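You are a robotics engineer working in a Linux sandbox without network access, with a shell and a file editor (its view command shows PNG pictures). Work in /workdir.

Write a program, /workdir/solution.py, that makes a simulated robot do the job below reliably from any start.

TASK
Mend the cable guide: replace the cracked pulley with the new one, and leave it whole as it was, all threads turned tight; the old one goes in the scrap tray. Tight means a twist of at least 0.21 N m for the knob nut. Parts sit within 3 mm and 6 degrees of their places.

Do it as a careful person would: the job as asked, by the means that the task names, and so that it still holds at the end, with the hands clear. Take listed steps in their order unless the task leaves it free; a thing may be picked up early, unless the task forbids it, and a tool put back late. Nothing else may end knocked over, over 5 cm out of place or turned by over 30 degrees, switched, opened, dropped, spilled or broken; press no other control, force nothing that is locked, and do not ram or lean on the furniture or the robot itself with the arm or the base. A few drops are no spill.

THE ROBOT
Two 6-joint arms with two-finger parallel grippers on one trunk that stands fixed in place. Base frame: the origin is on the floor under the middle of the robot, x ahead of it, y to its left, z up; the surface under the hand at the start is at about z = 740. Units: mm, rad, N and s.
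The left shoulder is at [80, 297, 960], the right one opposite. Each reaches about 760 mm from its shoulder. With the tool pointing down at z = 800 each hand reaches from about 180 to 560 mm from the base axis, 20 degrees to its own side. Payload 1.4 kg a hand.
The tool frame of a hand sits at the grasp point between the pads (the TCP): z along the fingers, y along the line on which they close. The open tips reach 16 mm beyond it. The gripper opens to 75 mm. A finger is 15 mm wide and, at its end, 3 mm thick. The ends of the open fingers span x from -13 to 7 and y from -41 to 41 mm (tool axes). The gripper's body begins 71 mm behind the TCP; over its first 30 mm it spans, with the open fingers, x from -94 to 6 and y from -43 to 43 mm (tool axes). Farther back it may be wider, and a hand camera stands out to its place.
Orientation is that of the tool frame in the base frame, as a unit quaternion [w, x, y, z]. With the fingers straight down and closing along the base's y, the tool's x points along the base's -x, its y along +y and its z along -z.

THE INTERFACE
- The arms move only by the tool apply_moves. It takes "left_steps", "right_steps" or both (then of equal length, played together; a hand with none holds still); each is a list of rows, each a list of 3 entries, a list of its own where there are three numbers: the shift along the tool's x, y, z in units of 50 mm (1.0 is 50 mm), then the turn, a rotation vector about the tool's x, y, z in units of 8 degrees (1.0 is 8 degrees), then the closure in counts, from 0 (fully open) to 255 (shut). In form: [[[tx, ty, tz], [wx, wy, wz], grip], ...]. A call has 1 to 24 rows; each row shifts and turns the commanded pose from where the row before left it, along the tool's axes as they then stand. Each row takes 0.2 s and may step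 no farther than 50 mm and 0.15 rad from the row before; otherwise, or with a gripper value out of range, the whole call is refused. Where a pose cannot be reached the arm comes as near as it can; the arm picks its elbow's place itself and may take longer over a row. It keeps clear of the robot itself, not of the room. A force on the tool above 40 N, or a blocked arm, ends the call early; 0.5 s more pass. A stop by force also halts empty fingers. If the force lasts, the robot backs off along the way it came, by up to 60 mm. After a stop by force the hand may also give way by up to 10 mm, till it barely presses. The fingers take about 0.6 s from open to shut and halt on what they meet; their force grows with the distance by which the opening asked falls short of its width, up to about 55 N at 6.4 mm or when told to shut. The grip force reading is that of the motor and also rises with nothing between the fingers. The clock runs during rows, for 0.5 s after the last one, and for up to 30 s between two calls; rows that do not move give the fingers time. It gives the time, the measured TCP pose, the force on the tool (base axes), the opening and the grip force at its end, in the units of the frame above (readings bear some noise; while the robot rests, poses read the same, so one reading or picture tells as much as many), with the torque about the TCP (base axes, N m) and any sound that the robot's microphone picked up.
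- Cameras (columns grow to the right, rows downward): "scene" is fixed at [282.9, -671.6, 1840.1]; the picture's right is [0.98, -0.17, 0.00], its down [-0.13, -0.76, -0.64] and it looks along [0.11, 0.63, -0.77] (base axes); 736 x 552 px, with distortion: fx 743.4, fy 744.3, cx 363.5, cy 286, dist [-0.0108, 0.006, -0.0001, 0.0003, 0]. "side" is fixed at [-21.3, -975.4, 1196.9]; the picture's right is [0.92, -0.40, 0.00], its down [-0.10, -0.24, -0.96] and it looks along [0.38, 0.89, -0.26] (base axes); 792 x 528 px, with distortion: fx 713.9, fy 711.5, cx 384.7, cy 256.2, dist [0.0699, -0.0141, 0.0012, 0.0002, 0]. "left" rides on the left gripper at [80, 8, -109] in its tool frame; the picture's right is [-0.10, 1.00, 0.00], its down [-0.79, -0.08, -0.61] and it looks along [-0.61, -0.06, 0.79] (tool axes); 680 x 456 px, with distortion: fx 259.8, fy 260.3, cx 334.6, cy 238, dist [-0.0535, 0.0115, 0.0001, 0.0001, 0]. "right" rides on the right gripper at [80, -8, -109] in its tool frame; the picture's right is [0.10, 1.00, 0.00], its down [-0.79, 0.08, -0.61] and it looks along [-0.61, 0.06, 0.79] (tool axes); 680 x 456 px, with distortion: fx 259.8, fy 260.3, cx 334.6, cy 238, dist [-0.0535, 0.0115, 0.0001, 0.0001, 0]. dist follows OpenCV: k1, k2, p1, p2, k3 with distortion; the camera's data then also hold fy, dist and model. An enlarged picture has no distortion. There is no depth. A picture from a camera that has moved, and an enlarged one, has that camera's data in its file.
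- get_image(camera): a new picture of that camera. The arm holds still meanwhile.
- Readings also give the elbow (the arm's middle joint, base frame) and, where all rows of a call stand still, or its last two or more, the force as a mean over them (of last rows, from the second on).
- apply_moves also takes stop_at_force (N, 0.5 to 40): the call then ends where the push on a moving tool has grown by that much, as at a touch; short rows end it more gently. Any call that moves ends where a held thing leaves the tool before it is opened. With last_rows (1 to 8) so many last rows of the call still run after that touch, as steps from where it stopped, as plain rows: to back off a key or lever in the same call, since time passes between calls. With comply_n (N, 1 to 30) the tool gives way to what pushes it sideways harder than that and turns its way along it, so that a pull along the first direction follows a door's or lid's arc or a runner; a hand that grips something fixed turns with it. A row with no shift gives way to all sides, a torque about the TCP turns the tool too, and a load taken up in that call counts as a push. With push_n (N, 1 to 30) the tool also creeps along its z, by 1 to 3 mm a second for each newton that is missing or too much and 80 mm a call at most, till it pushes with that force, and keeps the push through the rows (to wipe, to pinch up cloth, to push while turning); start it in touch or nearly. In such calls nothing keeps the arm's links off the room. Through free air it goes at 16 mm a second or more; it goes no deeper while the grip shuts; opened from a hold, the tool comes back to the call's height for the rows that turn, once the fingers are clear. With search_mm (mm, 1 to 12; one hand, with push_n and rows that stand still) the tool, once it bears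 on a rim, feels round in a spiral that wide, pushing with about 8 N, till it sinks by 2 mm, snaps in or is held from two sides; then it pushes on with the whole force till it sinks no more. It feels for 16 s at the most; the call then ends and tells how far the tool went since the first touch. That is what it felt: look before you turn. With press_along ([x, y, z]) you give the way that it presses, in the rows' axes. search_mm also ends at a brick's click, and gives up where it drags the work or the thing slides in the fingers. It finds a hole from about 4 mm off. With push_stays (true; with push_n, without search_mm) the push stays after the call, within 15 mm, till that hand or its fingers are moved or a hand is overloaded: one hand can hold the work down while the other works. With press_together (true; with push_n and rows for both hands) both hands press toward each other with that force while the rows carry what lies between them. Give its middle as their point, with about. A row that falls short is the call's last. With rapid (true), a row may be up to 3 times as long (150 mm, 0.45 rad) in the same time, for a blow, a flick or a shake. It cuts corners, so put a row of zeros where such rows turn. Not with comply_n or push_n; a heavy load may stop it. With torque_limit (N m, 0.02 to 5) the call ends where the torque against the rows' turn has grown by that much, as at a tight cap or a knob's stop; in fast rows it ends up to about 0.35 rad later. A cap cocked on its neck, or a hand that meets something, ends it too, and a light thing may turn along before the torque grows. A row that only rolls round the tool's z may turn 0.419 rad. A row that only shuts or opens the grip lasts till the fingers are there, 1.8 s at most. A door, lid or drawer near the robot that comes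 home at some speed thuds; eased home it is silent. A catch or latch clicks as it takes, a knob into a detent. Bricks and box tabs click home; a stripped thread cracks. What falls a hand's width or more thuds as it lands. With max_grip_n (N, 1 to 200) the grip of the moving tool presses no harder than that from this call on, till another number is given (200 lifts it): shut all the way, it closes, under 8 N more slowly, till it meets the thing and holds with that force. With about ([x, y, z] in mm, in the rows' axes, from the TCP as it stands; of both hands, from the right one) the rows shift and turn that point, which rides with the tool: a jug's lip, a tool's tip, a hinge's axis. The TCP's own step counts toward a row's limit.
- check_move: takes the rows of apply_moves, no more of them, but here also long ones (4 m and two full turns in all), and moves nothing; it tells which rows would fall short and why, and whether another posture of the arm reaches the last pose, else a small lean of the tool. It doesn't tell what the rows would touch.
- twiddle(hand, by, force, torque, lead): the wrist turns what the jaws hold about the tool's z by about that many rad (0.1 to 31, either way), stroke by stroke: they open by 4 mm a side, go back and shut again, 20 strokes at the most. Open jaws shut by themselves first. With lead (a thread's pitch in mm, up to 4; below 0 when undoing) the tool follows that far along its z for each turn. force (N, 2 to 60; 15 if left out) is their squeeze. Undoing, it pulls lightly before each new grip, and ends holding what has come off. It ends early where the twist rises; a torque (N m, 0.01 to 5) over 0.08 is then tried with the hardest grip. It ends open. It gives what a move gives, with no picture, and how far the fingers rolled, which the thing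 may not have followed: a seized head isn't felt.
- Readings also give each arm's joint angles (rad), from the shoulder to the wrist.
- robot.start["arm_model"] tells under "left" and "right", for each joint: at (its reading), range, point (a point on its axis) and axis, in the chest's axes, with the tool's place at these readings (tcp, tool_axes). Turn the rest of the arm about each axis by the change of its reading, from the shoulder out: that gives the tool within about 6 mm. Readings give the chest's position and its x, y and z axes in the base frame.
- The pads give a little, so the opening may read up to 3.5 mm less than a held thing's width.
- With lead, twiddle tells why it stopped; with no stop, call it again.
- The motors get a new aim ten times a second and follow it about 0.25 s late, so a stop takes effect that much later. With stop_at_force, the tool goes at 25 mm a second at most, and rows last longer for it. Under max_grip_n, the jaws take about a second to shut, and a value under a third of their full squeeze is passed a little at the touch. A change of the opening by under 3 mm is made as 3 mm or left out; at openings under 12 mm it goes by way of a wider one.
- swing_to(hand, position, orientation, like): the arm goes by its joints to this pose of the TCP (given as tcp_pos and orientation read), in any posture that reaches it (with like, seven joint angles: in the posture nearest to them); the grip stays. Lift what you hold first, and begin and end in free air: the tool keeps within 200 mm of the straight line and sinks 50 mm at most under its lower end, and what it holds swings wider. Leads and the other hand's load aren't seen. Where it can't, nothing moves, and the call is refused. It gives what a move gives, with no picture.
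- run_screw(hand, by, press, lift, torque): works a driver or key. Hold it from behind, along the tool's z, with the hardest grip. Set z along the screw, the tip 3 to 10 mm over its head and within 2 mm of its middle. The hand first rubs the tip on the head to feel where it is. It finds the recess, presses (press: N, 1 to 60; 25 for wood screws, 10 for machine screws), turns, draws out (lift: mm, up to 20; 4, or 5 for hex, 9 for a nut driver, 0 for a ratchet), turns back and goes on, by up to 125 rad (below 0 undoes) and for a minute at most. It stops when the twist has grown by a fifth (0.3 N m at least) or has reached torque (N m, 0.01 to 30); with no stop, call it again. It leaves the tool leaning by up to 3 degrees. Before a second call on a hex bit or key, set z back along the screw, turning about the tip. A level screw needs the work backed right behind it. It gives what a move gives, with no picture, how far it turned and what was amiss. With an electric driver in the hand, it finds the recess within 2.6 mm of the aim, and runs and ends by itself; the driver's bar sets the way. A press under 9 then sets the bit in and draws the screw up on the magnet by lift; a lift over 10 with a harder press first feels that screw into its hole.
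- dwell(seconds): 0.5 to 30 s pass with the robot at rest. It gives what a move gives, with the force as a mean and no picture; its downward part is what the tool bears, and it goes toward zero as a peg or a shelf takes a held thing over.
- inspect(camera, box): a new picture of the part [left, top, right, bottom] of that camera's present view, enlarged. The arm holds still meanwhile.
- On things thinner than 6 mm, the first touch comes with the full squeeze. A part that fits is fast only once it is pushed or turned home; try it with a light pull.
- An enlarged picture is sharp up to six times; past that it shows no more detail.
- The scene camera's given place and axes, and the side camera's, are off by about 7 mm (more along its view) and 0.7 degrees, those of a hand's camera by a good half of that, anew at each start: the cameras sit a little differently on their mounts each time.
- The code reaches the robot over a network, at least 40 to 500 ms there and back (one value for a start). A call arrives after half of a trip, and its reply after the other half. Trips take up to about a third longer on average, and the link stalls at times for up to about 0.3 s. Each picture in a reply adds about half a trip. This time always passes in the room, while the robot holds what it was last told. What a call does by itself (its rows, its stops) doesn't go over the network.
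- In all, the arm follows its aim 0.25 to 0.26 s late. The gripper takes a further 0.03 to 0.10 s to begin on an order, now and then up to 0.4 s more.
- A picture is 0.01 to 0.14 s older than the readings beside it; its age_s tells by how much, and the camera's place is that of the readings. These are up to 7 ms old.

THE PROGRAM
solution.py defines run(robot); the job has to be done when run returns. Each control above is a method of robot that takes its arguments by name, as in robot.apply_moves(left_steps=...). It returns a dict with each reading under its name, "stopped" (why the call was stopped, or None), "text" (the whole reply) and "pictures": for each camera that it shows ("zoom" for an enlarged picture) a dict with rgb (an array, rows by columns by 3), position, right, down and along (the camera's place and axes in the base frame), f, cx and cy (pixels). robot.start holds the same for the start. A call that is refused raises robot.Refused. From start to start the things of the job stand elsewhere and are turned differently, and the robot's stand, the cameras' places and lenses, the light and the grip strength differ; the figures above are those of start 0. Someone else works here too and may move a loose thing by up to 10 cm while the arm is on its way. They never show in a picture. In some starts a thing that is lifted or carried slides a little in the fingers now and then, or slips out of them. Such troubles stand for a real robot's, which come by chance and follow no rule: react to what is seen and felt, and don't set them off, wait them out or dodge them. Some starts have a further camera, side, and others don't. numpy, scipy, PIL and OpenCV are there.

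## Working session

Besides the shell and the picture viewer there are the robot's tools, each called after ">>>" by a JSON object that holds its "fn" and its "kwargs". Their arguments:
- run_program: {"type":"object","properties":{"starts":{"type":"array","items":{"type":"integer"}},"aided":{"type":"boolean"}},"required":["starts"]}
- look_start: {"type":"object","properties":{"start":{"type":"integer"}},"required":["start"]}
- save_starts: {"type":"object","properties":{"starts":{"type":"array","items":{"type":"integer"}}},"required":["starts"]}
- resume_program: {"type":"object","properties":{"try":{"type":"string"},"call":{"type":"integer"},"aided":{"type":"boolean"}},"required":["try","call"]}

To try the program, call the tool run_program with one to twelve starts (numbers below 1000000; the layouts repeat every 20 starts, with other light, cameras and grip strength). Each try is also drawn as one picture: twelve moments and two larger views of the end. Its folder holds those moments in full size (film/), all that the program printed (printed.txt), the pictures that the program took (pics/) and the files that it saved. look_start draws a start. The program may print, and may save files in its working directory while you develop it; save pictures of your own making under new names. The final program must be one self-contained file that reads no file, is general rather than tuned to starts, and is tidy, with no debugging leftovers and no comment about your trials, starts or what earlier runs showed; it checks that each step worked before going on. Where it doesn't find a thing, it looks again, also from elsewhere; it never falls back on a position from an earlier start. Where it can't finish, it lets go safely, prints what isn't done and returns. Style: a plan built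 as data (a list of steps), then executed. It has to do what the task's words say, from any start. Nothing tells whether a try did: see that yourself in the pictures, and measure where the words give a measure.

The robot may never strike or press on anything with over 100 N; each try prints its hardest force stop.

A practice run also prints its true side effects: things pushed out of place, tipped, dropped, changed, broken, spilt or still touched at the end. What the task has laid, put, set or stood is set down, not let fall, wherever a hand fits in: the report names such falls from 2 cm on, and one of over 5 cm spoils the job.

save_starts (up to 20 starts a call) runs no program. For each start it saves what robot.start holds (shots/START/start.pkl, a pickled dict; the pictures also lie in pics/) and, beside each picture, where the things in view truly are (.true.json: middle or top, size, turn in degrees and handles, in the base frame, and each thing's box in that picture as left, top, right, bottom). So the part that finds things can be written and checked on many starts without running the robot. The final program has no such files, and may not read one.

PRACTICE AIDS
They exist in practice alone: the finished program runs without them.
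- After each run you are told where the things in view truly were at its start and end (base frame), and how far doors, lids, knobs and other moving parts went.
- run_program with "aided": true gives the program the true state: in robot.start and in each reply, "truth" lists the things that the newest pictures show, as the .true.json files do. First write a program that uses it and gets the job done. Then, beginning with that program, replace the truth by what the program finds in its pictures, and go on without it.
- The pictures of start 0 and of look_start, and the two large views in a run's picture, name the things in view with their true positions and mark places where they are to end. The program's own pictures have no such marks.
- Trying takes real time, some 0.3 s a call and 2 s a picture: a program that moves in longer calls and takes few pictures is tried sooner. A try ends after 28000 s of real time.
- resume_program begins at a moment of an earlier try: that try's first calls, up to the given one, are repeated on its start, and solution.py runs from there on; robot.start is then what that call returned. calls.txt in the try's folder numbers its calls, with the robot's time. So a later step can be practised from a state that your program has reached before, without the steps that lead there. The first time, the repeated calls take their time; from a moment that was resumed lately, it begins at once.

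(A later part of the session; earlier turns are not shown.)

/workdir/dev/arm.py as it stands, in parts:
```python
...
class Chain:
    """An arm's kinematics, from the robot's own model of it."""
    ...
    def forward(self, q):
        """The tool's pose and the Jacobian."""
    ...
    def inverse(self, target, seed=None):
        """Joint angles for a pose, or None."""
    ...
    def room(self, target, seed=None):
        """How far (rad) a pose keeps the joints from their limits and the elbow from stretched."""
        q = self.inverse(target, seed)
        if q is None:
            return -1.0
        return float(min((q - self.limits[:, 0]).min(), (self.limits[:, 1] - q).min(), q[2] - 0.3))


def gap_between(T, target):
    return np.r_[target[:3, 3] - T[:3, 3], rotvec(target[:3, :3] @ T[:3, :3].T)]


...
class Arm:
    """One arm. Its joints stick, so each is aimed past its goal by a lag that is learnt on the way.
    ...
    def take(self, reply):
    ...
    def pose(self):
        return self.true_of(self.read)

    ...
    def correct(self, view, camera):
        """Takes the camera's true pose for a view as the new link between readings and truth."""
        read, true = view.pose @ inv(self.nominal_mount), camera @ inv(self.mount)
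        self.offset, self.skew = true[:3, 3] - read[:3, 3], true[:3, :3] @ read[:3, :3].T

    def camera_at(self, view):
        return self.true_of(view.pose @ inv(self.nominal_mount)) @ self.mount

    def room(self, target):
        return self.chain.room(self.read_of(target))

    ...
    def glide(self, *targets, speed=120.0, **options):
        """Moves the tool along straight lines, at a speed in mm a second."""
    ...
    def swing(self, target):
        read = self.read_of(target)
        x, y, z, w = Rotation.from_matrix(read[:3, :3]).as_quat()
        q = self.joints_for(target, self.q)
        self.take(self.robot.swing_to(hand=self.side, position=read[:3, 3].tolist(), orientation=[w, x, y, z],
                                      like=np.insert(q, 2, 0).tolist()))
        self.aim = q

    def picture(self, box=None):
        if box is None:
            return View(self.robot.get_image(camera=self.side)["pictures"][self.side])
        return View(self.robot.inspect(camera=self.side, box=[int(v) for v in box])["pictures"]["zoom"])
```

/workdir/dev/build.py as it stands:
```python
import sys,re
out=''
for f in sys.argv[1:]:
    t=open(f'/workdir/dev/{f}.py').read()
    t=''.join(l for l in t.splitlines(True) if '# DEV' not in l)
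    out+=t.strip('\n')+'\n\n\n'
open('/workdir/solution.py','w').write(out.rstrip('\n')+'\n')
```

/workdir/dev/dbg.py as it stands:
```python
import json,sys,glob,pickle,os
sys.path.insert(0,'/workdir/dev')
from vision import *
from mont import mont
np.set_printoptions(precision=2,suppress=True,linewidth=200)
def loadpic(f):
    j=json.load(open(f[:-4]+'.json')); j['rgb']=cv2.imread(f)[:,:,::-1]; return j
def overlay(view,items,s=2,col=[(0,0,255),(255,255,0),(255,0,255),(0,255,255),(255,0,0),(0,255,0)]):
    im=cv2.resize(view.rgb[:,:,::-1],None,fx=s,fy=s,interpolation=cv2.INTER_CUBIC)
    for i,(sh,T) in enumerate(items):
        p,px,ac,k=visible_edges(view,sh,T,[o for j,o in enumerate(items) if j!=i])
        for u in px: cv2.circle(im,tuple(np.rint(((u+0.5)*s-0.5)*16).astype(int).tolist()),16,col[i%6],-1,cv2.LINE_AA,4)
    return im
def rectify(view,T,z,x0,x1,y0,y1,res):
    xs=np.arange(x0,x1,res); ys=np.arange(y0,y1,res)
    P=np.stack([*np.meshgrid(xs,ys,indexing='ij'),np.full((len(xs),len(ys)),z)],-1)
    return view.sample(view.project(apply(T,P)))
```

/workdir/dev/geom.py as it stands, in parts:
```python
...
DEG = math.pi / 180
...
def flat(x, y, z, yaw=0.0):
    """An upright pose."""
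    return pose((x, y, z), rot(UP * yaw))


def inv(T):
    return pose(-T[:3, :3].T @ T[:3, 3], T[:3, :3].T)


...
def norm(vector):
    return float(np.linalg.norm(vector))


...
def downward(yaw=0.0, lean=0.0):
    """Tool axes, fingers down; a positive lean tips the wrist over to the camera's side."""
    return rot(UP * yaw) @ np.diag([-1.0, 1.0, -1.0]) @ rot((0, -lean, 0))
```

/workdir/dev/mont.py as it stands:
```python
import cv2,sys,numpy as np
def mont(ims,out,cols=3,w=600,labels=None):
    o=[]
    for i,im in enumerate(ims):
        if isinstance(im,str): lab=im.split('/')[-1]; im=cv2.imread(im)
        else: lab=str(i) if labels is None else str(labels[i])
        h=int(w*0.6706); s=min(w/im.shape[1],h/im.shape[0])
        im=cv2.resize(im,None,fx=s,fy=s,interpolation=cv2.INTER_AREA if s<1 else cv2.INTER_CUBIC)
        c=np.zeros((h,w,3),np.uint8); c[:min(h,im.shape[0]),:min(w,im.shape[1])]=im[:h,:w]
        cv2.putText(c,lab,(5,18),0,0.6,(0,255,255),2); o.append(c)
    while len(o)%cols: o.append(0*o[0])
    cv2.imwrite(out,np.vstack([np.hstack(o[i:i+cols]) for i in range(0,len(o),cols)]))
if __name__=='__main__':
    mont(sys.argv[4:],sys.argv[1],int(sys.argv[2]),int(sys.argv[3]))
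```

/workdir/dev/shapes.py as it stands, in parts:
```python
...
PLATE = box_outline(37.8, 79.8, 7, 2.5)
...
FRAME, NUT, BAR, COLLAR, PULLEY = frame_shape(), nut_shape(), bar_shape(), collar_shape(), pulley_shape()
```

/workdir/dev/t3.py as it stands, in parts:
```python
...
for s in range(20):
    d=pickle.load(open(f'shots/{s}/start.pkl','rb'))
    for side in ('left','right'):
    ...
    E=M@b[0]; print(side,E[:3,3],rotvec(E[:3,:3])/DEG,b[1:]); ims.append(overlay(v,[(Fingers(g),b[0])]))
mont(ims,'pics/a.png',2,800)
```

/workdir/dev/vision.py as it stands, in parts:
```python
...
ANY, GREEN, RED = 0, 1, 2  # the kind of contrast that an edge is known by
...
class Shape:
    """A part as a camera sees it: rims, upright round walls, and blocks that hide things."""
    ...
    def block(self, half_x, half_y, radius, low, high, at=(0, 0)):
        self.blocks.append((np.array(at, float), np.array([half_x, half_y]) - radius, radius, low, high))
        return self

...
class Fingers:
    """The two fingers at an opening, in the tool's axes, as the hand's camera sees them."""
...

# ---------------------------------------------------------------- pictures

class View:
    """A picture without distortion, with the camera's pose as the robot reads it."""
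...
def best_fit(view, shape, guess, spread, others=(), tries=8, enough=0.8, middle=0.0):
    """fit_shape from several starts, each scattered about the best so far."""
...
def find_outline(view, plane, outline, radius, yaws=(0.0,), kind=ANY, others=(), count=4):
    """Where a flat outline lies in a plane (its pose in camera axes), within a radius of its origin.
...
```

>>> {"fn": "run_program", "kwargs": {"starts": [4], "aided": true}}

```text
start 4: the program ran to its end; ended at 158 s after 73 calls; force stops 0; side effects: none; picture: runs/007_start4/film.png
truly, at the start (base frame, mm): new pulley middle [461.0, 334.0, 762.0], turned 151.0 degrees; cover bar middle [382.0, 65.0, 795.0], turned -90.0 degrees; knob nut middle [382.0, 121.0, 807.0], turned -90.0 degrees; knob nut middle [382.0, 9.0, 807.0], turned -90.0 degrees; cracked pulley middle [382.0, 65.0, 772.0], turned -90.0 degrees; guide scrap top [422.0, -215.0, 757.0], turned -90.0 degrees; guide frame middle [382.0, 65.0, 785.0], turned -90.0 degrees; guide parts board middle [352.0, 65.0, 751.0], turned -90.0 degrees; scrap tray middle [422.0, -215.0, 768.0], turned -90.0 degrees; guide leaflet middle [595.0, 49.0, 873.0], turned -91.0 degrees
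truly, at the end (base frame, mm): new pulley middle [461.0, 334.0, 762.0], turned 151.0 degrees; cover bar middle [382.0, 65.0, 795.0], turned -90.0 degrees; knob nut middle [381.0, 121.0, 810.0], turned -47.0 degrees; knob nut middle [382.0, 9.0, 807.0], turned -90.0 degrees; cracked pulley middle [381.0, 65.0, 772.0], turned -89.0 degrees; guide scrap top [422.0, -215.0, 757.0], turned -90.0 degrees; guide frame middle [381.0, 65.0, 785.0], turned -90.0 degrees; guide parts board middle [352.0, 65.0, 751.0], turned -90.0 degrees; guide leaflet middle [595.0, 49.0, 873.0], turned -91.0 degrees; scrap tray middle [422.0, -215.0, 768.0], turned -90.0 degrees
-0.53] gap 27.9 22.2 [-0.9  1.2  0.3] [-0.03, -0.03, -0.06] [('knob ', [382.0, 121.0, 808.0], 19.0, 0), ('guide', [382.0, 65.0, 785.0], -90.0, 0)]
turn t 82 None miss [-5.87  0.19 -3.78] [-0.22  1.16 -1.68] gap 27.9 22.3 [ 8.2 -3.9 -1.7] [0.17, 0.3, 0.05] [('knob ', [381.0, 121.0, 808.0], 128.0, 0), ('guide', [382.0, 65.0, 785.0], -90.0, 0)]
  look 0.29 176 [ 5.47  2.71 -0.12] [ 2.3  -0.08 -3.78] tcp [ 5.87 55.81 68.78]
shut t 92 None miss [ 0.43  0.09 -0.08] [ 0.16  0.11 -0.26] gap 28.2 22.0 [ 2.8 -0.8 -0.7] [-0.07, 0.08, -0.05] [('knob ', [381.0, 121.0, 808.0], 128.0, 0), ('guide', [382.0, 65.0, 785.0], -90.0, 0)]
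turn t 97 None miss [-5.27  0.29 -3.38] [ 0.04  1.16 -1.68] gap 28.5 21.6 [ 9.6 -3.8  0.5] [0.26, 0.28, 0.12] [('knob ', [381.0, 121.0, 808.0], -122.0, 0), ('guide', [381.0, 65.0, 785.0], -90.0, 0)]
shut t 106 None miss [ 0.73 -0.71  0.92] [-0.06 -0.3   0.19] gap 28.2 21.9 [ 0.8  0.1 -0.2] [-0.08, 0.13, -0.04] [('knob ', [381.0, 121.0, 808.0], -122.0, 0), ('guide', [382.0, 65.0, 785.0], -90.0, 0)]
turn t 110 None miss [-5.07  0.19 -2.38] [-0.32  1.37 -1.93] gap 28.2 21.8 [ 9.3 -4.3 -0.5] [0.27, 0.19, 0.09] [('knob ', [381.0, 121.0, 809.0], -14.0, 0), ('guide', [381.0, 65.0, 785.0], -90.0, 0)]
shut t 122 None miss [0.33 0.39 0.32] [ 0.01  0.06 -0.16] gap 27.9 24.2 [ 0.9 -0.3  0.2] [-0.04, 0.15, -0.07] [('knob ', [381.0, 121.0, 809.0], -14.0, 0), ('guide', [382.0, 65.0, 785.0], -90.0, 0)]
turn t 127 None miss [-5.07  0.69 -3.18] [-0.12  0.96 -1.94] gap 27.9 24.0 [ 9.7 -3.3 -1.3] [0.25, 0.37, 0.04] [('knob ', [381.0, 121.0, 809.0], 97.0, 0), ('guide', [381.0, 65.0, 785.0], -90.0, 0)]
shut t 137 None miss [0.63 0.79 0.22] [ 0.1  -0.24 -0.53] gap 28.2 22.1 [-0.2  1.5  0.2] [-0.14, -0.02, -0.04] [('knob ', [381.0, 121.0, 809.0], 95.0, 0), ('guide', [382.0, 65.0, 785.0], -90.0, 0)]
turn t 142 None miss [-5.77 -0.51 -3.08] [-0.53  1.02 -1.69] gap 28.2 21.4 [ 7.3 -2.8 -1.2] [0.13, 0.21, 0.03] [('knob ', [381.0, 121.0, 809.0], -156.0, 0), ('guide', [381.0, 65.0, 785.0], -90.0, 0)]
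shut t 151 None miss [ 1.13 -0.71 -0.68] [-0.01 -0.45  0.19] gap 27.9 22.3 [-0.9  1.3 -0.2] [-0.02, -0.05, -0.07] [('knob ', [381.0, 121.0, 809.0], -156.0, 0), ('guide', [382.0, 65.0, 785.0], -90.0, 0)]
turn t 155 None miss [-4.97 -0.01 -3.78] [-0.27  1.01 -1.79] gap 27.9 22.4 [ 6.5 -4.5 -1.3] [0.13, 0.12, 0.06] [('knob ', [381.0, 121.0, 810.0], -47.0, 0), ('guide', [381.0, 65.0, 785.0], -90.0, 0)]
  look 0.38 106 [ 5.47  2.71 -0.12] [ 2.3  -0.08 -3.78] tcp [ 4.97 56.01 68.78]
```

```bash
cd /workdir; cat runs/007*/printed.txt | head -24
```

```text
mount [  77.36    7.61 -106.67] (0.8560612068542949, 117)
  look 0.84 288 [ 4.71  4.68 -0.16] [ 2.58 -0.38 -3.88] tcp [-21.19  11.98 128.74]
  look 0.76 334 [ 2.45  2.69 -1.4 ] [ 2.85 -0.04 -3.85] tcp [ 3.85 53.49 93.8 ]
  look 0.77 228 [3.07 3.29 0.05] [ 2.35 -0.18 -3.68] tcp [-1.03 56.99 64.85]
grip 0 t 24 None miss [-0.27  1.51 -0.85] [0.07 0.29 0.13] gap 28.5 13.9 [ 2.7 -0.2 -1.2] [-0.11, 0.08, 0.06] [('knob ', [382.0, 121.0, 807.0], -90.0, 0), ('guide', [382.0, 65.0, 785.0], -90.0, 0)]
grip -9 t 32 None miss [-0.17  0.91 -0.85] [-0.27  0.26 -0.05] gap 28.2 12.9 [-2.8  2.3  0.2] [-0.07, -0.13, -0.06] [('knob ', [382.0, 121.0, 807.0], -90.0, 0), ('guide', [382.0, 65.0, 785.0], -90.0, 0)]
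grip -18 t 38 None miss [-1.37  0.51  0.05] [ 0.38 -0.15  0.04] gap 27.9 12.7 [ 1.6 -0.3 -0.5] [-0.11, 0.14, 0.03] [('knob ', [382.0, 121.0, 807.0], -90.0, 0), ('guide', [382.0, 65.0, 785.0], -90.0, 0)]
grip -27 t 46 None miss [0.13 0.91 0.25] [ 0.02  0.2  -0.  ] gap 28.8 9.7 [-1.9  1.7 -0.3] [-0.13, 0.03, -0.06] [('knob ', [382.0, 121.0, 807.0], -90.0, 0), ('guide', [382.0, 65.0, 785.0], -90.0, 0)]
grip -36 t 52 None miss [-1.37  1.11 -0.25] [ 0.3   0.16 -0.02] gap 28.5 12.4 [ 1.5 -0.7  0. ] [-0.07, 0.1, 0.0] [('knob ', [382.0, 121.0, 807.0], -90.0, 0), ('guide', [382.0, 65.0, 785.0], -90.0, 0)]
  look 0.79 257 [ 4.54  1.75 -0.43] [ 2.4  -0.43 -3.55] tcp [ 1.84 55.05 63.47]
shut t 60 None miss [0.06 1.15 1.43] [-0.11 -0.35 -0.15] gap 27.9 49.8 [ 0.4  1.  -0.1] [-0.06, 0.09, -0.09] [('knob ', [382.0, 122.0, 807.0], -90.0, 0), ('guide', [382.0, 66.0, 785.0], -90.0, 0)]
turn t 64 None miss [-5.64  0.25 -2.07] [-0.21  1.05 -1.82] gap 27.9 50.2 [ 8.3 -4.2 -2.5] [0.13, 0.38, 0.05] [('knob ', [381.0, 121.0, 808.0], 19.0, 0), ('guide', [382.0, 65.0, 785.0], -90.0, 0)]
  look 0.37 104 [ 4.54  1.75 -0.43] [ 2.4  -0.43 -3.55] tcp [ 5.64 55.75 67.07]
  look 0.77 255 [ 5.47  2.71 -0.12] [ 2.3  -0.08 -3.78] tcp [ 1.27 56.61 65.98]
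shut t 77 None miss [ 0.13 -0.21 -0.48] [ 0.09 -0.5  -0.53] gap 27.9 22.2 [-0.9  1.2  0.3] [-0.03, -0.03, -0.06] [('knob ', [382.0, 121.0, 808.0], 19.0, 0), ('guide', [382.0, 65.0, 785.0], -90.0, 0)]
turn t 82 None miss [-5.87  0.19 -3.78] [-0.22  1.16 -1.68] gap 27.9 22.3 [ 8.2 -3.9 -1.7] [0.17, 0.3, 0.05] [('knob ', [381.0, 121.0, 808.0], 128.0, 0), ('guide', [382.0, 65.0, 785.0], -90.0, 0)]
  look 0.29 176 [ 5.47  2.71 -0.12] [ 2.3  -0.08 -3.78] tcp [ 5.87 55.81 68.78]
shut t 92 None miss [ 0.43  0.09 -0.08] [ 0.16  0.11 -0.26] gap 28.2 22.0 [ 2.8 -0.8 -0.7] [-0.07, 0.08, -0.05] [('knob ', [381.0, 121.0, 808.0], 128.0, 0), ('guide', [382.0, 65.0, 785.0], -90.0, 0)]
turn t 97 None miss [-5.27  0.29 -3.38] [ 0.04  1.16 -1.68] gap 28.5 21.6 [ 9.6 -3.8  0.5] [0.26, 0.28, 0.12] [('knob ', [381.0, 121.0, 808.0], -122.0, 0), ('guide', [381.0, 65.0, 785.0], -90.0, 0)]
shut t 106 None miss [ 0.73 -0.71  0.92] [-0.06 -0.3   0.19] gap 28.2 21.9 [ 0.8  0.1 -0.2] [-0.08, 0.13, -0.04] [('knob ', [381.0, 121.0, 808.0], -122.0, 0), ('guide', [382.0, 65.0, 785.0], -90.0, 0)]
turn t 110 None miss [-5.07  0.19 -2.38] [-0.32  1.37 -1.93] gap 28.2 21.8 [ 9.3 -4.3 -0.5] [0.27, 0.19, 0.09] [('knob ', [381.0, 121.0, 809.0], -14.0, 0), ('guide', [381.0, 65.0, 785.0], -90.0, 0)]
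shut t 122 None miss [0.33 0.39 0.32] [ 0.01  0.06 -0.16] gap 27.9 24.2 [ 0.9 -0.3  0.2] [-0.04, 0.15, -0.07] [('knob ', [381.0, 121.0, 809.0], -14.0, 0), ('guide', [382.0, 65.0, 785.0], -90.0, 0)]
turn t 127 None miss [-5.07  0.69 -3.18] [-0.12  0.96 -1.94] gap 27.9 24.0 [ 9.7 -3.3 -1.3] [0.25, 0.37, 0.04] [('knob ', [381.0, 121.0, 809.0], 97.0, 0), ('guide', [381.0, 65.0, 785.0], -90.0, 0)]
shut t 137 None miss [0.63 0.79 0.22] [ 0.1  -0.24 -0.53] gap 28.2 22.1 [-0.2  1.5  0.2] [-0.14, -0.02, -0.04] [('knob ', [381.0, 121.0, 809.0], 95.0, 0), ('guide', [382.0, 65.0, 785.0], -90.0, 0)]
```

```bash
cd /workdir; cat > dev/x3.py <<'EOF'
import pickle,time
np.set_printoptions(precision=2,suppress=True,linewidth=200)
class Timed:
    def __init__(s,r): s.r=r; s.start=r.start; s.Refused=r.Refused; s.t={}
    def __getattr__(s,n):
        def f(**k):
            t=time.time(); o=getattr(s.r,n)(**k); s.t.setdefault(n,[]).append(time.time()-t); return o
        return f
def run(robot):
    t0=time.time(); robot=Timed(robot)
    C=np.array([t['centre'] for t in robot.start['truth'] if t['name']=='cover bar'][0])
    G=flat(C[0],C[1],753)
    side,oth_,sg=('left','right',1) if C[1]>0 else ('right','left',-1)
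    a=Arm(robot,side); b=Arm(robot,oth_)
    b.swing(pose((220,-420*sg,1000),downward(-0.5*sg)))
    a.swing(G@pose((-20,0,130),downward()))
    a.take(robot.dwell(seconds=0.6))
    v=a.picture([190,150,480,345])
    r=max((best_fit(v,Fingers(a.gap),inv(a.mount)@pose(d),[4,4,4,.007,.007,.007]) for d in np.random.normal(size=(8,3))*2.5),key=lambda r:r[1])
    a.mount=inv(r[0])
    log=[]
    def look(first=False):
        v=a.picture([130,20,540,295]); cam=a.camera_at(v); Tg=inv(cam)@G
        oth=[(Fingers(a.gap),inv(a.mount))]
        def fit(T,sp):
            o=oth+[(BAR,T@pose((0,0,38))),(PULLEY,T@pose((0,0,10)))]+[(Shape().block(16,16,16,6,15.5),T@pose((0,y,46))) for y in(-56,56)]
            return best_fit(v,FRAME,T,sp,o,tries=20,middle=20)
        r=fit(Tg,[4,4,4,.02,.02,.02])
        if first or r[1]<0.7:
            pl=find_outline(v,Tg@pose((0,0,8)),PLATE,45 if first else 15,np.arange(-8,9,2)*DEG if first else [0.],GREEN,oth)
            r=max([r]+[fit(Tg@flat(x,y,0,w),[10,10,10,.06,.06,.06]) for s,x,y,w in pl[:2]],key=lambda r:r[1])
        if r[1]>0.6 and r[2]>120: a.correct(v,G@inv(r[0]))
        log.append(dict(q=a.q.copy(),view=v.pose,cam=G@inv(r[0]),score=r[1],n=r[2],hist=list(hist),aim=a.aim.copy()))
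    hist=[]
    fo=a.follow
    def follow(path,**k):
        hist.extend(path); return fo(path,**k)
    a.follow=follow
    look(True)
    rng=np.random.default_rng(0); n=0
    while n<26:
        yaw=rng.uniform(-2,2); lean=0 if n<18 else rng.uniform(-.4,.4)
        R=downward(yaw,lean)
        T=G@pose(np.array([rng.uniform(-30,30),rng.uniform(-50,50),rng.uniform(95,130)])+R[:,0]*[20,20,0],R)
        if a.room(T)<0.1: continue
        try: a.glide(T,speed=150)
        except Trouble: continue
        look(); n+=1
    pickle.dump((robot.start['arm_model'],robot.start['chest position'],side,a.mount,a.nominal_mount,log),open('log.pkl','wb'))
    print(np.array([l['score'] for l in log]))
    print('wall',t0%10000,time.time()%10000,{k:(len(v),round(sum(v))) for k,v in robot.t.items()})
EOF
python3 dev/build.py geom vision shapes arm x3
```

```text
(no output)
```

>>> {"fn": "run_program", "kwargs": {"starts": [4,14,9,6], "aided": true}}

```text
start 4: the program ran to its end; ended at 103 s after 58 calls; force stops 0; side effects: none; picture: runs/008_start4/film.png
truly, at the start (base frame, mm): new pulley middle [461.0, 334.0, 762.0], turned 151.0 degrees; cover bar middle [382.0, 65.0, 795.0], turned -90.0 degrees; knob nut middle [382.0, 121.0, 807.0], turned -90.0 degrees; knob nut middle [382.0, 9.0, 807.0], turned -90.0 degrees; cracked pulley middle [382.0, 65.0, 772.0], turned -90.0 degrees; guide scrap top [422.0, -215.0, 757.0], turned -90.0 degrees; guide frame middle [382.0, 65.0, 785.0], turned -90.0 degrees; guide parts board middle [352.0, 65.0, 751.0], turned -90.0 degrees; scrap tray middle [422.0, -215.0, 768.0], turned -90.0 degrees; guide leaflet middle [595.0, 49.0, 873.0], turned -91.0 degrees
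truly, at the end (base frame, mm): new pulley middle [461.0, 334.0, 762.0], turned 151.0 degrees; cover bar middle [382.0, 65.0, 795.0], turned -90.0 degrees; knob nut middle [382.0, 121.0, 807.0], turned -90.0 degrees; knob nut middle [382.0, 9.0, 807.0], turned -90.0 degrees; cracked pulley middle [382.0, 65.0, 772.0], turned -90.0 degrees; guide scrap top [422.0, -215.0, 757.0], turned -90.0 degrees; guide frame middle [382.0, 65.0, 785.0], turned -90.0 degrees; guide parts board middle [352.0, 65.0, 751.0], turned -90.0 degrees; guide leaflet middle [595.0, 49.0, 873.0], turned -91.0 degrees; scrap tray middle [422.0, -215.0, 768.0], turned -90.0 degrees
[0.83 0.78 0.85 0.79 0.79 0.71 0.84 0.75 0.84 0.78 0.87 0.7  0.83 0.79 0.84 0.84 0.88 0.86 0.81 0.79 0.81 0.85 0.72 0.79 0.81 0.76 0.88]
wall 2925.267421722412 3087.737604379654 {'swing_to': (2, 3), 'dwell': (1, 1), 'inspect': (28, 27), 'apply_moves': (27, 120)}

start 14: the program ran to its end; ended at 101 s after 57 calls; force stops 0; side effects: none; picture: runs/008_start14/film.png
truly, at the start (base frame, mm): new pulley middle [435.0, 277.0, 758.0], turned 11.0 degrees; cover bar middle [382.0, -85.0, 795.0], turned -90.0 degrees; knob nut middle [382.0, -29.0, 807.0], turned -90.0 degrees; knob nut middle [382.0, -141.0, 807.0], turned -90.0 degrees; cracked pulley middle [382.0, -85.0, 772.0], turned -90.0 degrees; guide scrap top [422.0, -365.0, 757.0], turned -90.0 degrees; guide frame middle [382.0, -85.0, 785.0], turned -90.0 degrees; guide parts board middle [352.0, -85.0, 751.0], turned -90.0 degrees; scrap tray middle [422.0, -365.0, 768.0], turned -90.0 degrees; guide leaflet middle [591.0, -85.0, 873.0], turned -90.0 degrees
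truly, at the end (base frame, mm): new pulley middle [435.0, 277.0, 758.0], turned 11.0 degrees; cover bar middle [382.0, -85.0, 795.0], turned -90.0 degrees; knob nut middle [382.0, -29.0, 807.0], turned -90.0 degrees; knob nut middle [382.0, -141.0, 807.0], turned -90.0 degrees; cracked pulley middle [382.0, -85.0, 772.0], turned -90.0 degrees; guide scrap top [422.0, -365.0, 757.0], turned -90.0 degrees; guide frame middle [382.0, -85.0, 785.0], turned -90.0 degrees; guide parts board middle [352.0, -85.0, 751.0], turned -90.0 degrees; guide leaflet middle [591.0, -85.0, 873.0], turned -90.0 degrees; scrap tray middle [422.0, -365.0, 768.0], turned -90.0 degrees
[0.79 0.8  0.88 0.81 0.83 0.82 0.73 0.85 0.81 0.82 0.77 0.8  0.74 0.84 0.88 0.79 0.84 0.87 0.81 0.79 0.79 0.86 0.86 0.7  0.8  0.81 0.85]
wall 2925.9188182353973 3095.3557443618774 {'swing_to': (2, 3), 'dwell': (1, 2), 'inspect': (28, 26), 'apply_moves': (26, 121)}

start 9: the program ran to its end; ended at 124 s after 57 calls; force stops 0; side effects: none; picture: runs/008_start9/film.png
truly, at the start (base frame, mm): new pulley middle [352.0, 393.0, 749.0], turned -33.0 degrees; cover bar middle [332.0, 15.0, 795.0], turned -90.0 degrees; knob nut middle [332.0, 71.0, 807.0], turned -90.0 degrees; knob nut middle [332.0, -41.0, 807.0], turned -90.0 degrees; cracked pulley middle [332.0, 15.0, 772.0], turned -90.0 degrees; guide scrap top [372.0, -265.0, 757.0], turned -90.0 degrees; guide frame middle [332.0, 15.0, 785.0], turned -90.0 degrees; scrap tray middle [372.0, -265.0, 768.0], turned -90.0 degrees; guide parts board middle [302.0, 15.0, 751.0], turned -90.0 degrees; guide leaflet middle [543.0, 24.0, 873.0], turned -90.0 degrees
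truly, at the end (base frame, mm): new pulley middle [352.0, 393.0, 749.0], turned -33.0 degrees; bronze collar middle [332.0, 15.0, 786.0], turned -90.0 degrees; cover bar middle [332.0, 15.0, 795.0], turned -90.0 degrees; knob nut middle [332.0, 71.0, 807.0], turned -90.0 degrees; knob nut middle [332.0, -41.0, 807.0], turned -90.0 degrees; cracked pulley middle [332.0, 15.0, 772.0], turned -90.0 degrees; guide scrap top [372.0, -265.0, 757.0], turned -90.0 degrees; guide frame middle [332.0, 15.0, 785.0], turned -90.0 degrees; guide parts board middle [302.0, 15.0, 751.0], turned -90.0 degrees; guide leaflet middle [543.0, 24.0, 873.0], turned -90.0 degrees; scrap tray middle [372.0, -265.0, 768.0], turned -90.0 degrees
[0.85 0.79 0.87 0.85 0.9  0.87 0.77 0.86 0.82 0.88 0.71 0.83 0.83 0.89 0.84 0.88 0.86 0.85 0.87 0.73 0.8  0.75 0.83 0.72 0.92 0.9  0.78]
wall 2922.60018825531 3105.7234015464783 {'swing_to': (2, 4), 'dwell': (1, 2), 'inspect': (28, 38), 'apply_moves': (26, 129)}

start 6: the program ran to its end; ended at 99 s after 57 calls; force stops 0; side effects: none; picture: runs/008_start6/film.png
truly, at the start (base frame, mm): new pulley middle [494.0, 302.0, 762.0], turned -81.0 degrees; cover bar middle [432.0, -35.0, 795.0], turned -90.0 degrees; knob nut middle [432.0, 21.0, 807.0], turned -90.0 degrees; knob nut middle [432.0, -91.0, 807.0], turned -90.0 degrees; cracked pulley middle [432.0, -35.0, 772.0], turned -90.0 degrees; guide scrap top [472.0, -315.0, 757.0], turned -90.0 degrees; guide parts board middle [402.0, -35.0, 751.0], turned -90.0 degrees; guide frame middle [432.0, -35.0, 785.0], turned -90.0 degrees; scrap tray middle [472.0, -315.0, 768.0], turned -90.0 degrees; guide leaflet middle [641.0, -35.0, 873.0], turned -90.0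 degrees
truly, at the end (base frame, mm): new pulley middle [494.0, 302.0, 762.0], turned -81.0 degrees; cover bar middle [432.0, -35.0, 795.0], turned -90.0 degrees; knob nut middle [432.0, 21.0, 807.0], turned -90.0 degrees; knob nut middle [432.0, -91.0, 807.0], turned -90.0 degrees; cracked pulley middle [432.0, -35.0, 772.0], turned -90.0 degrees; guide scrap top [472.0, -315.0, 757.0], turned -90.0 degrees; guide frame middle [432.0, -35.0, 785.0], turned -90.0 degrees; guide parts board middle [402.0, -35.0, 751.0], turned -90.0 degrees; guide leaflet middle [641.0, -35.0, 873.0], turned -90.0 degrees; scrap tray middle [472.0, -315.0, 768.0], turned -90.0 degrees
[0.83 0.75 0.84 0.76 0.79 0.79 0.8  0.88 0.82 0.86 0.81 0.89 0.72 0.78 0.89 0.78 0.77 0.71 0.77 0.8  0.78 0.73 0.71 0.73 0.81 0.81 0.79]
wall 2923.5845341682434 3085.781334877014 {'swing_to': (2, 4), 'dwell': (1, 1), 'inspect': (28, 27), 'apply_moves': (26, 115)}
```

```bash
cd /workdir; cat > dev/t4.py <<'EOF'
from dbg import *
from arm import *
def load(s):
    am,c,side,mount,nom,log=pickle.load(open(f'runs/008_start{s}/log.pkl','rb'))
    K=Chain({'arm_model':am,'chest position':c},side); D=[]
    for l in log[1:]:
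        read=l['view']@inv(nom); q=K.inverse(read,l['q']); true=l['cam']@inv(mount)
        h=np.array(l['hist']); pl=h[0].copy(); w=0.002
        for x in h: pl=np.clip(pl,x-w,x+w)
        way=(h[-1]-pl)/w
        D.append((q,read,true,way,l['score']))
    return K,D,side
def feats(K,q,read,way,which):
    T,J=K.forward(q); R=T[:3,:3]; cols=[]
    Z=np.zeros((3,3))
    if 'q' in which: cols.append(J)
    if 'b' in which: cols.append(np.r_[np.eye(3),Z])
    if 'r' in which: cols.append(np.r_[Z,np.eye(3)])
    if 't' in which: cols.append(np.r_[R,Z])
    if 's' in which: cols.append(np.r_[Z,R])
    if 'p' in which: cols.append(J*way)
    if 'g' in which: cols.append((J*J[2]/300)[:,1:3])
    if 'k' in which: cols.append(J*(q-[0,.6,1.4,1,1.57,0]))
    if '6' in which: cols.append((J*q)[:,5:])
    if 'c' in which: cols.append(np.c_[J[:,5]*np.sin(q[5]),J[:,5]*np.cos(q[5])])
    return np.hstack(cols)
W=np.array([1,1,1,200,200,200.])
for s in [4,14,9,6]:
    K,D,side=load(s); print(s,side)
    y=np.array([gap_between(d[1],d[2]) for d in D])
    for which in ['br','qb','qbr','brts','qbrts','qbrtsp','qbrtspg','qbrtspgk']:
        A=np.array([feats(K,d[0],d[1],d[3],which) for d in D])*W[None,:,None]
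        sc=np.abs(A).max((0,1)); An=A/sc
        res=[]
        for i in range(len(D)):
            m=np.arange(len(D))!=i; X=An[m].reshape(-1,An.shape[2])
            co=np.linalg.solve(X.T@X+np.eye(len(sc))*1e-3,X.T@(y[m]*W).ravel()); res.append(y[i]*W-An[i]@co)
        res=np.array(res)/W
        print('  ',which.ljust(9),res[:,:3].std(0),res[:,3:].std(0)/DEG, (co/sc*np.where(sc>50,1000,1)).round(1) if which in('qb','qbrtsp') else '')
EOF
python3 dev/t4.py
```

```text
4 left
   br        [2.19 1.99 1.37] [0.34 0.31 0.18] 
   qb        [1.27 1.66 0.64] [0.23 0.21 0.18] [  5.7  -7.5  25.3   2.3  41.7 -59.5   7.3  -6.7   2.7]
   qbr       [0.99 1.74 0.56] [0.25 0.22 0.17] 
   brts      [1.48 1.26 1.35] [0.14 0.28 0.17] 
   qbrts     [0.72 1.11 0.55] [0.13 0.18 0.17] 
   qbrtsp    [0.35 0.41 0.34] [0.11 0.15 0.06] [  3.2   9.9   0.5  18.6  30.2 -29.1   4.8  -4.8  -1.6   3.2 -11.7  -5.6  -1.9   0.9  -4.8  -1.7  -5.   28.1  -3.2  -1.3  -0.   -1.4  -1.3   0.5]
   qbrtspg   [0.33 0.42 0.34] [0.11 0.15 0.06] 
   qbrtspgk  [0.32 0.45 0.34] [0.13 0.15 0.06] 
14 right
   br        [4.09 3.59 0.99] [0.45 0.36 0.2 ] 
   qb        [4.65 3.1  0.91] [0.42 0.35 0.21] [-12.1 -21.3  31.2   2.9   9.5  15.7   2.4   2.2   1.6]
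   qbr       [3.1  3.34 0.96] [0.49 0.49 0.22] 
   brts      [0.89 1.3  0.71] [0.19 0.22 0.19] 
   qbrts     [0.72 0.89 0.63] [0.19 0.2  0.2 ] 
   qbrtsp    [0.51 0.45 0.49] [0.12 0.12 0.09] [  5.4  11.5   1.6   8.4  11.5  17.8   4.6  -1.7   1.7   2.5 -14.8   3.8   5.5  -3.4  -5.6  -9.4   5.5  21.6  -3.   -0.9   0.2  -1.5  -2.    1. ]
   qbrtspg   [0.46 0.44 0.51] [0.12 0.12 0.08] 
   qbrtspgk  [0.45 0.45 0.49] [0.11 0.12 0.09] 
9 left
   br        [1.33 1.77 0.54] [0.24 0.23 0.15] 
   qb        [1.18 1.41 0.55] [0.17 0.19 0.15] [ -7.9   6.2  20.8 -21.   -1.2 -31.4   0.9  -2.1   5.8]
   qbr       [1.12 1.47 0.57] [0.18 0.18 0.15] 
   brts      [1.13 1.1  0.53] [0.14 0.18 0.15] 
   qbrts     [0.8  0.96 0.55] [0.15 0.18 0.15] 
   qbrtsp    [0.5  0.44 0.42] [0.13 0.16 0.08] [ -5.5   9.6   8.2  -6.7  -8.4 -16.2   1.1  -0.2   0.5   1.9  -7.1   2.4  -1.8   0.8  -3.4  -0.6  -3.1  15.4  -2.7  -1.4  -1.1  -2.   -1.4   0.6]
   qbrtspg   [0.44 0.47 0.37] [0.12 0.12 0.08] 
   qbrtspgk  [0.45 0.47 0.39] [0.13 0.12 0.09] 
6 right
   br        [3.61 1.99 1.88] [0.72 0.34 0.23] 
   qb        [1.21 1.96 0.67] [0.37 0.24 0.22] [-18.7   1.8  -2.3 -78.1  -2.3  79.5 -23.5   3.2   0.7]
   qbr       [1.26 1.89 0.47] [0.38 0.24 0.22] 
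   brts      [0.78 0.91 1.73] [0.33 0.4  0.23] 
   qbrts     [0.82 1.06 0.64] [0.26 0.26 0.22] 
   qbrtsp    [0.52 0.7  0.59] [0.19 0.2  0.17] [-16.4  18.3 -18.  -61.2 -19.4  44.3 -21.3  -0.4   1.   -3.1 -19.5   5.2  -2.3   1.4  -2.7   6.3  -3.9  42.7  -2.7  -1.3  -1.6  -2.1  -1.7   0.8]
   qbrtspg   [0.49 0.69 0.6 ] [0.2  0.2  0.17] 
   qbrtspgk  [0.5  0.61 0.54] [0.18 0.19 0.18] 
```

```bash
cd /workdir; cat > dev/t5.py <<'EOF'
from dbg import *
from shapes import *
def truth(s): return {t['name']:t for t in json.load(open(f'shots/{s}/pics/000_scene.true.json'))['things']}
ims=[]
for s in [9,3,12,19]:
    d=pickle.load(open(f'shots/{s}/start.pkl','rb')); v=View(d['pictures']['scene']); c=truth(s)['guide frame']['centre']
    T=inv(v.pose)@flat(c[0],c[1],753)
    sc,x,y,w=find_outline(v,T@pose((0,0,8)),PLATE,40,[0.],GREEN)[0]; T=T@flat(x,y,0)
    im=rectify(v,T,8,-200,130,-100,400,0.6)[:,:,::-1].astype(np.uint8).copy()
    for x in range(-200,130,50): cv2.line(im,(0,int((x+200)/.6)),(900,int((x+200)/.6)),(255,255,0),1); cv2.putText(im,str(x),(0,int((x+200)/.6)),0,.5,(255,255,255))
    for y in range(-100,400,50): cv2.line(im,(int((y+100)/.6),0),(int((y+100)/.6),960),(255,255,0),1); cv2.putText(im,str(y),(int((y+100)/.6),15),0,.5,(255,255,255))
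    ims.append(im)
cv2.imwrite('pics/a.png',np.vstack([np.hstack(ims[:2]),np.hstack(ims[2:])]))
# beam corner (front right, top) from montage pixels
def tri(obs):
    A=[];b=[]
    for s,u in obs:
        v=View(pickle.load(open(f'shots/{s}/start.pkl','rb'))['pictures']['scene']); u=np.array(u)*736/600
        r=v.pose[:3,:3]@np.r_[(u-v.centre)/v.f,1]; r/=norm(r); M=np.eye(3)-np.outer(r,r); A.append(M); b.append(M@v.pose[:3,3])
    return np.linalg.lstsq(np.vstack(A),np.hstack(b),rcond=None)[0]
print(tri([(1,(967-600,360)),(7,(1076-600,1320-900)),(11,(730-600,320)),(13,(172,792-450)),(6,(163,1297-900)),(16,(368,1275-900))]))
print(tri([(1,(967-600,392)),(13,(178,815-450)),(16,(368,1308-900)),(11,(728-600,340))]))
# frame finding from start pictures
import time
for s in range(20):
    d=pickle.load(open(f'shots/{s}/start.pkl','rb')); c=truth(s)['guide frame']['centre']; o=[]
    for cam in ['scene','side']:
        v=View(d['pictures'][cam]); t=time.time()
        p=find_outline(v,inv(v.pose)@flat(400,0,761),PLATE,260,np.arange(-12,13,6)*DEG,GREEN)
        o.append('%s %.2f (%3.0f %3.0f) next %.2f'%(cam,p[0][0],p[0][1]+400-c[0],p[0][2]-c[1],p[1][0]))
    print(s,*o,round(time.time()-t,2))
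EOF
python3 dev/t5.py
```

```text
[ 161.1  -427.74  850.23]
[ 154.83 -439.14  795.46]
0 scene 0.91 (  4   3) next 0.60 side 0.73 ( -8 -23) next 0.59 0.1
1 scene 0.61 ( -1  -9) next 0.41 side 0.92 (-12   7) next 0.55 0.11
2 scene 0.88 ( -7   5) next 0.62 side 0.71 ( -3   5) next 0.55 0.11
3 scene 0.89 ( 14 -25) next 0.59 side 0.65 ( -3  -9) next 0.47 0.11
4 scene 0.88 ( -1 -12) next 0.59 side 0.61 ( -1  -6) next 0.46 0.1
5 scene 0.89 (-11  -4) next 0.60 side 0.68 ( 14  16) next 0.52 0.1
6 scene 0.89 (  0   4) next 0.64 side 0.80 ( -3 -11) next 0.61 0.11
7 scene 0.45 (-10  -2) next 0.39 side 0.65 ( 11 -12) next 0.56 0.11
8 scene 0.89 ( -5  17) next 0.59 side 0.58 (  0  -7) next 0.47 0.11
9 scene 0.88 ( -8  -2) next 0.56 side 0.90 ( -1   0) next 0.55 0.11
10 scene 0.88 ( -1   8) next 0.53 side 0.93 (-11   4) next 0.61 0.11
11 scene 0.85 (  6  -1) next 0.60 side 0.89 (  6   3) next 0.55 0.11
12 scene 0.89 ( 16   5) next 0.60 side 0.74 ( -1  -4) next 0.49 0.11
13 scene 0.86 ( -5  12) next 0.66 side 0.62 ( -9  -7) next 0.50 0.11
14 scene 0.86 ( 18  -9) next 0.57 side 0.75 (-11 -10) next 0.50 0.11
15 scene 0.81 ( -2  -3) next 0.55 side 0.89 (  4   3) next 0.56 0.08
16 scene 0.60 ( -5 -12) next 0.40 side 0.93 (-11  -1) next 0.56 0.07
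17 scene 0.73 (  3   4) next 0.60 side 0.45 ( 16 -11) next 0.43 0.07
18 scene 0.68 ( -3   8) next 0.39 side 0.94 ( 10  -0) next 0.60 0.07
19 scene 0.85 ( -3  -0) next 0.60 side 0.66 ( -5  -8) next 0.39 0.07
```

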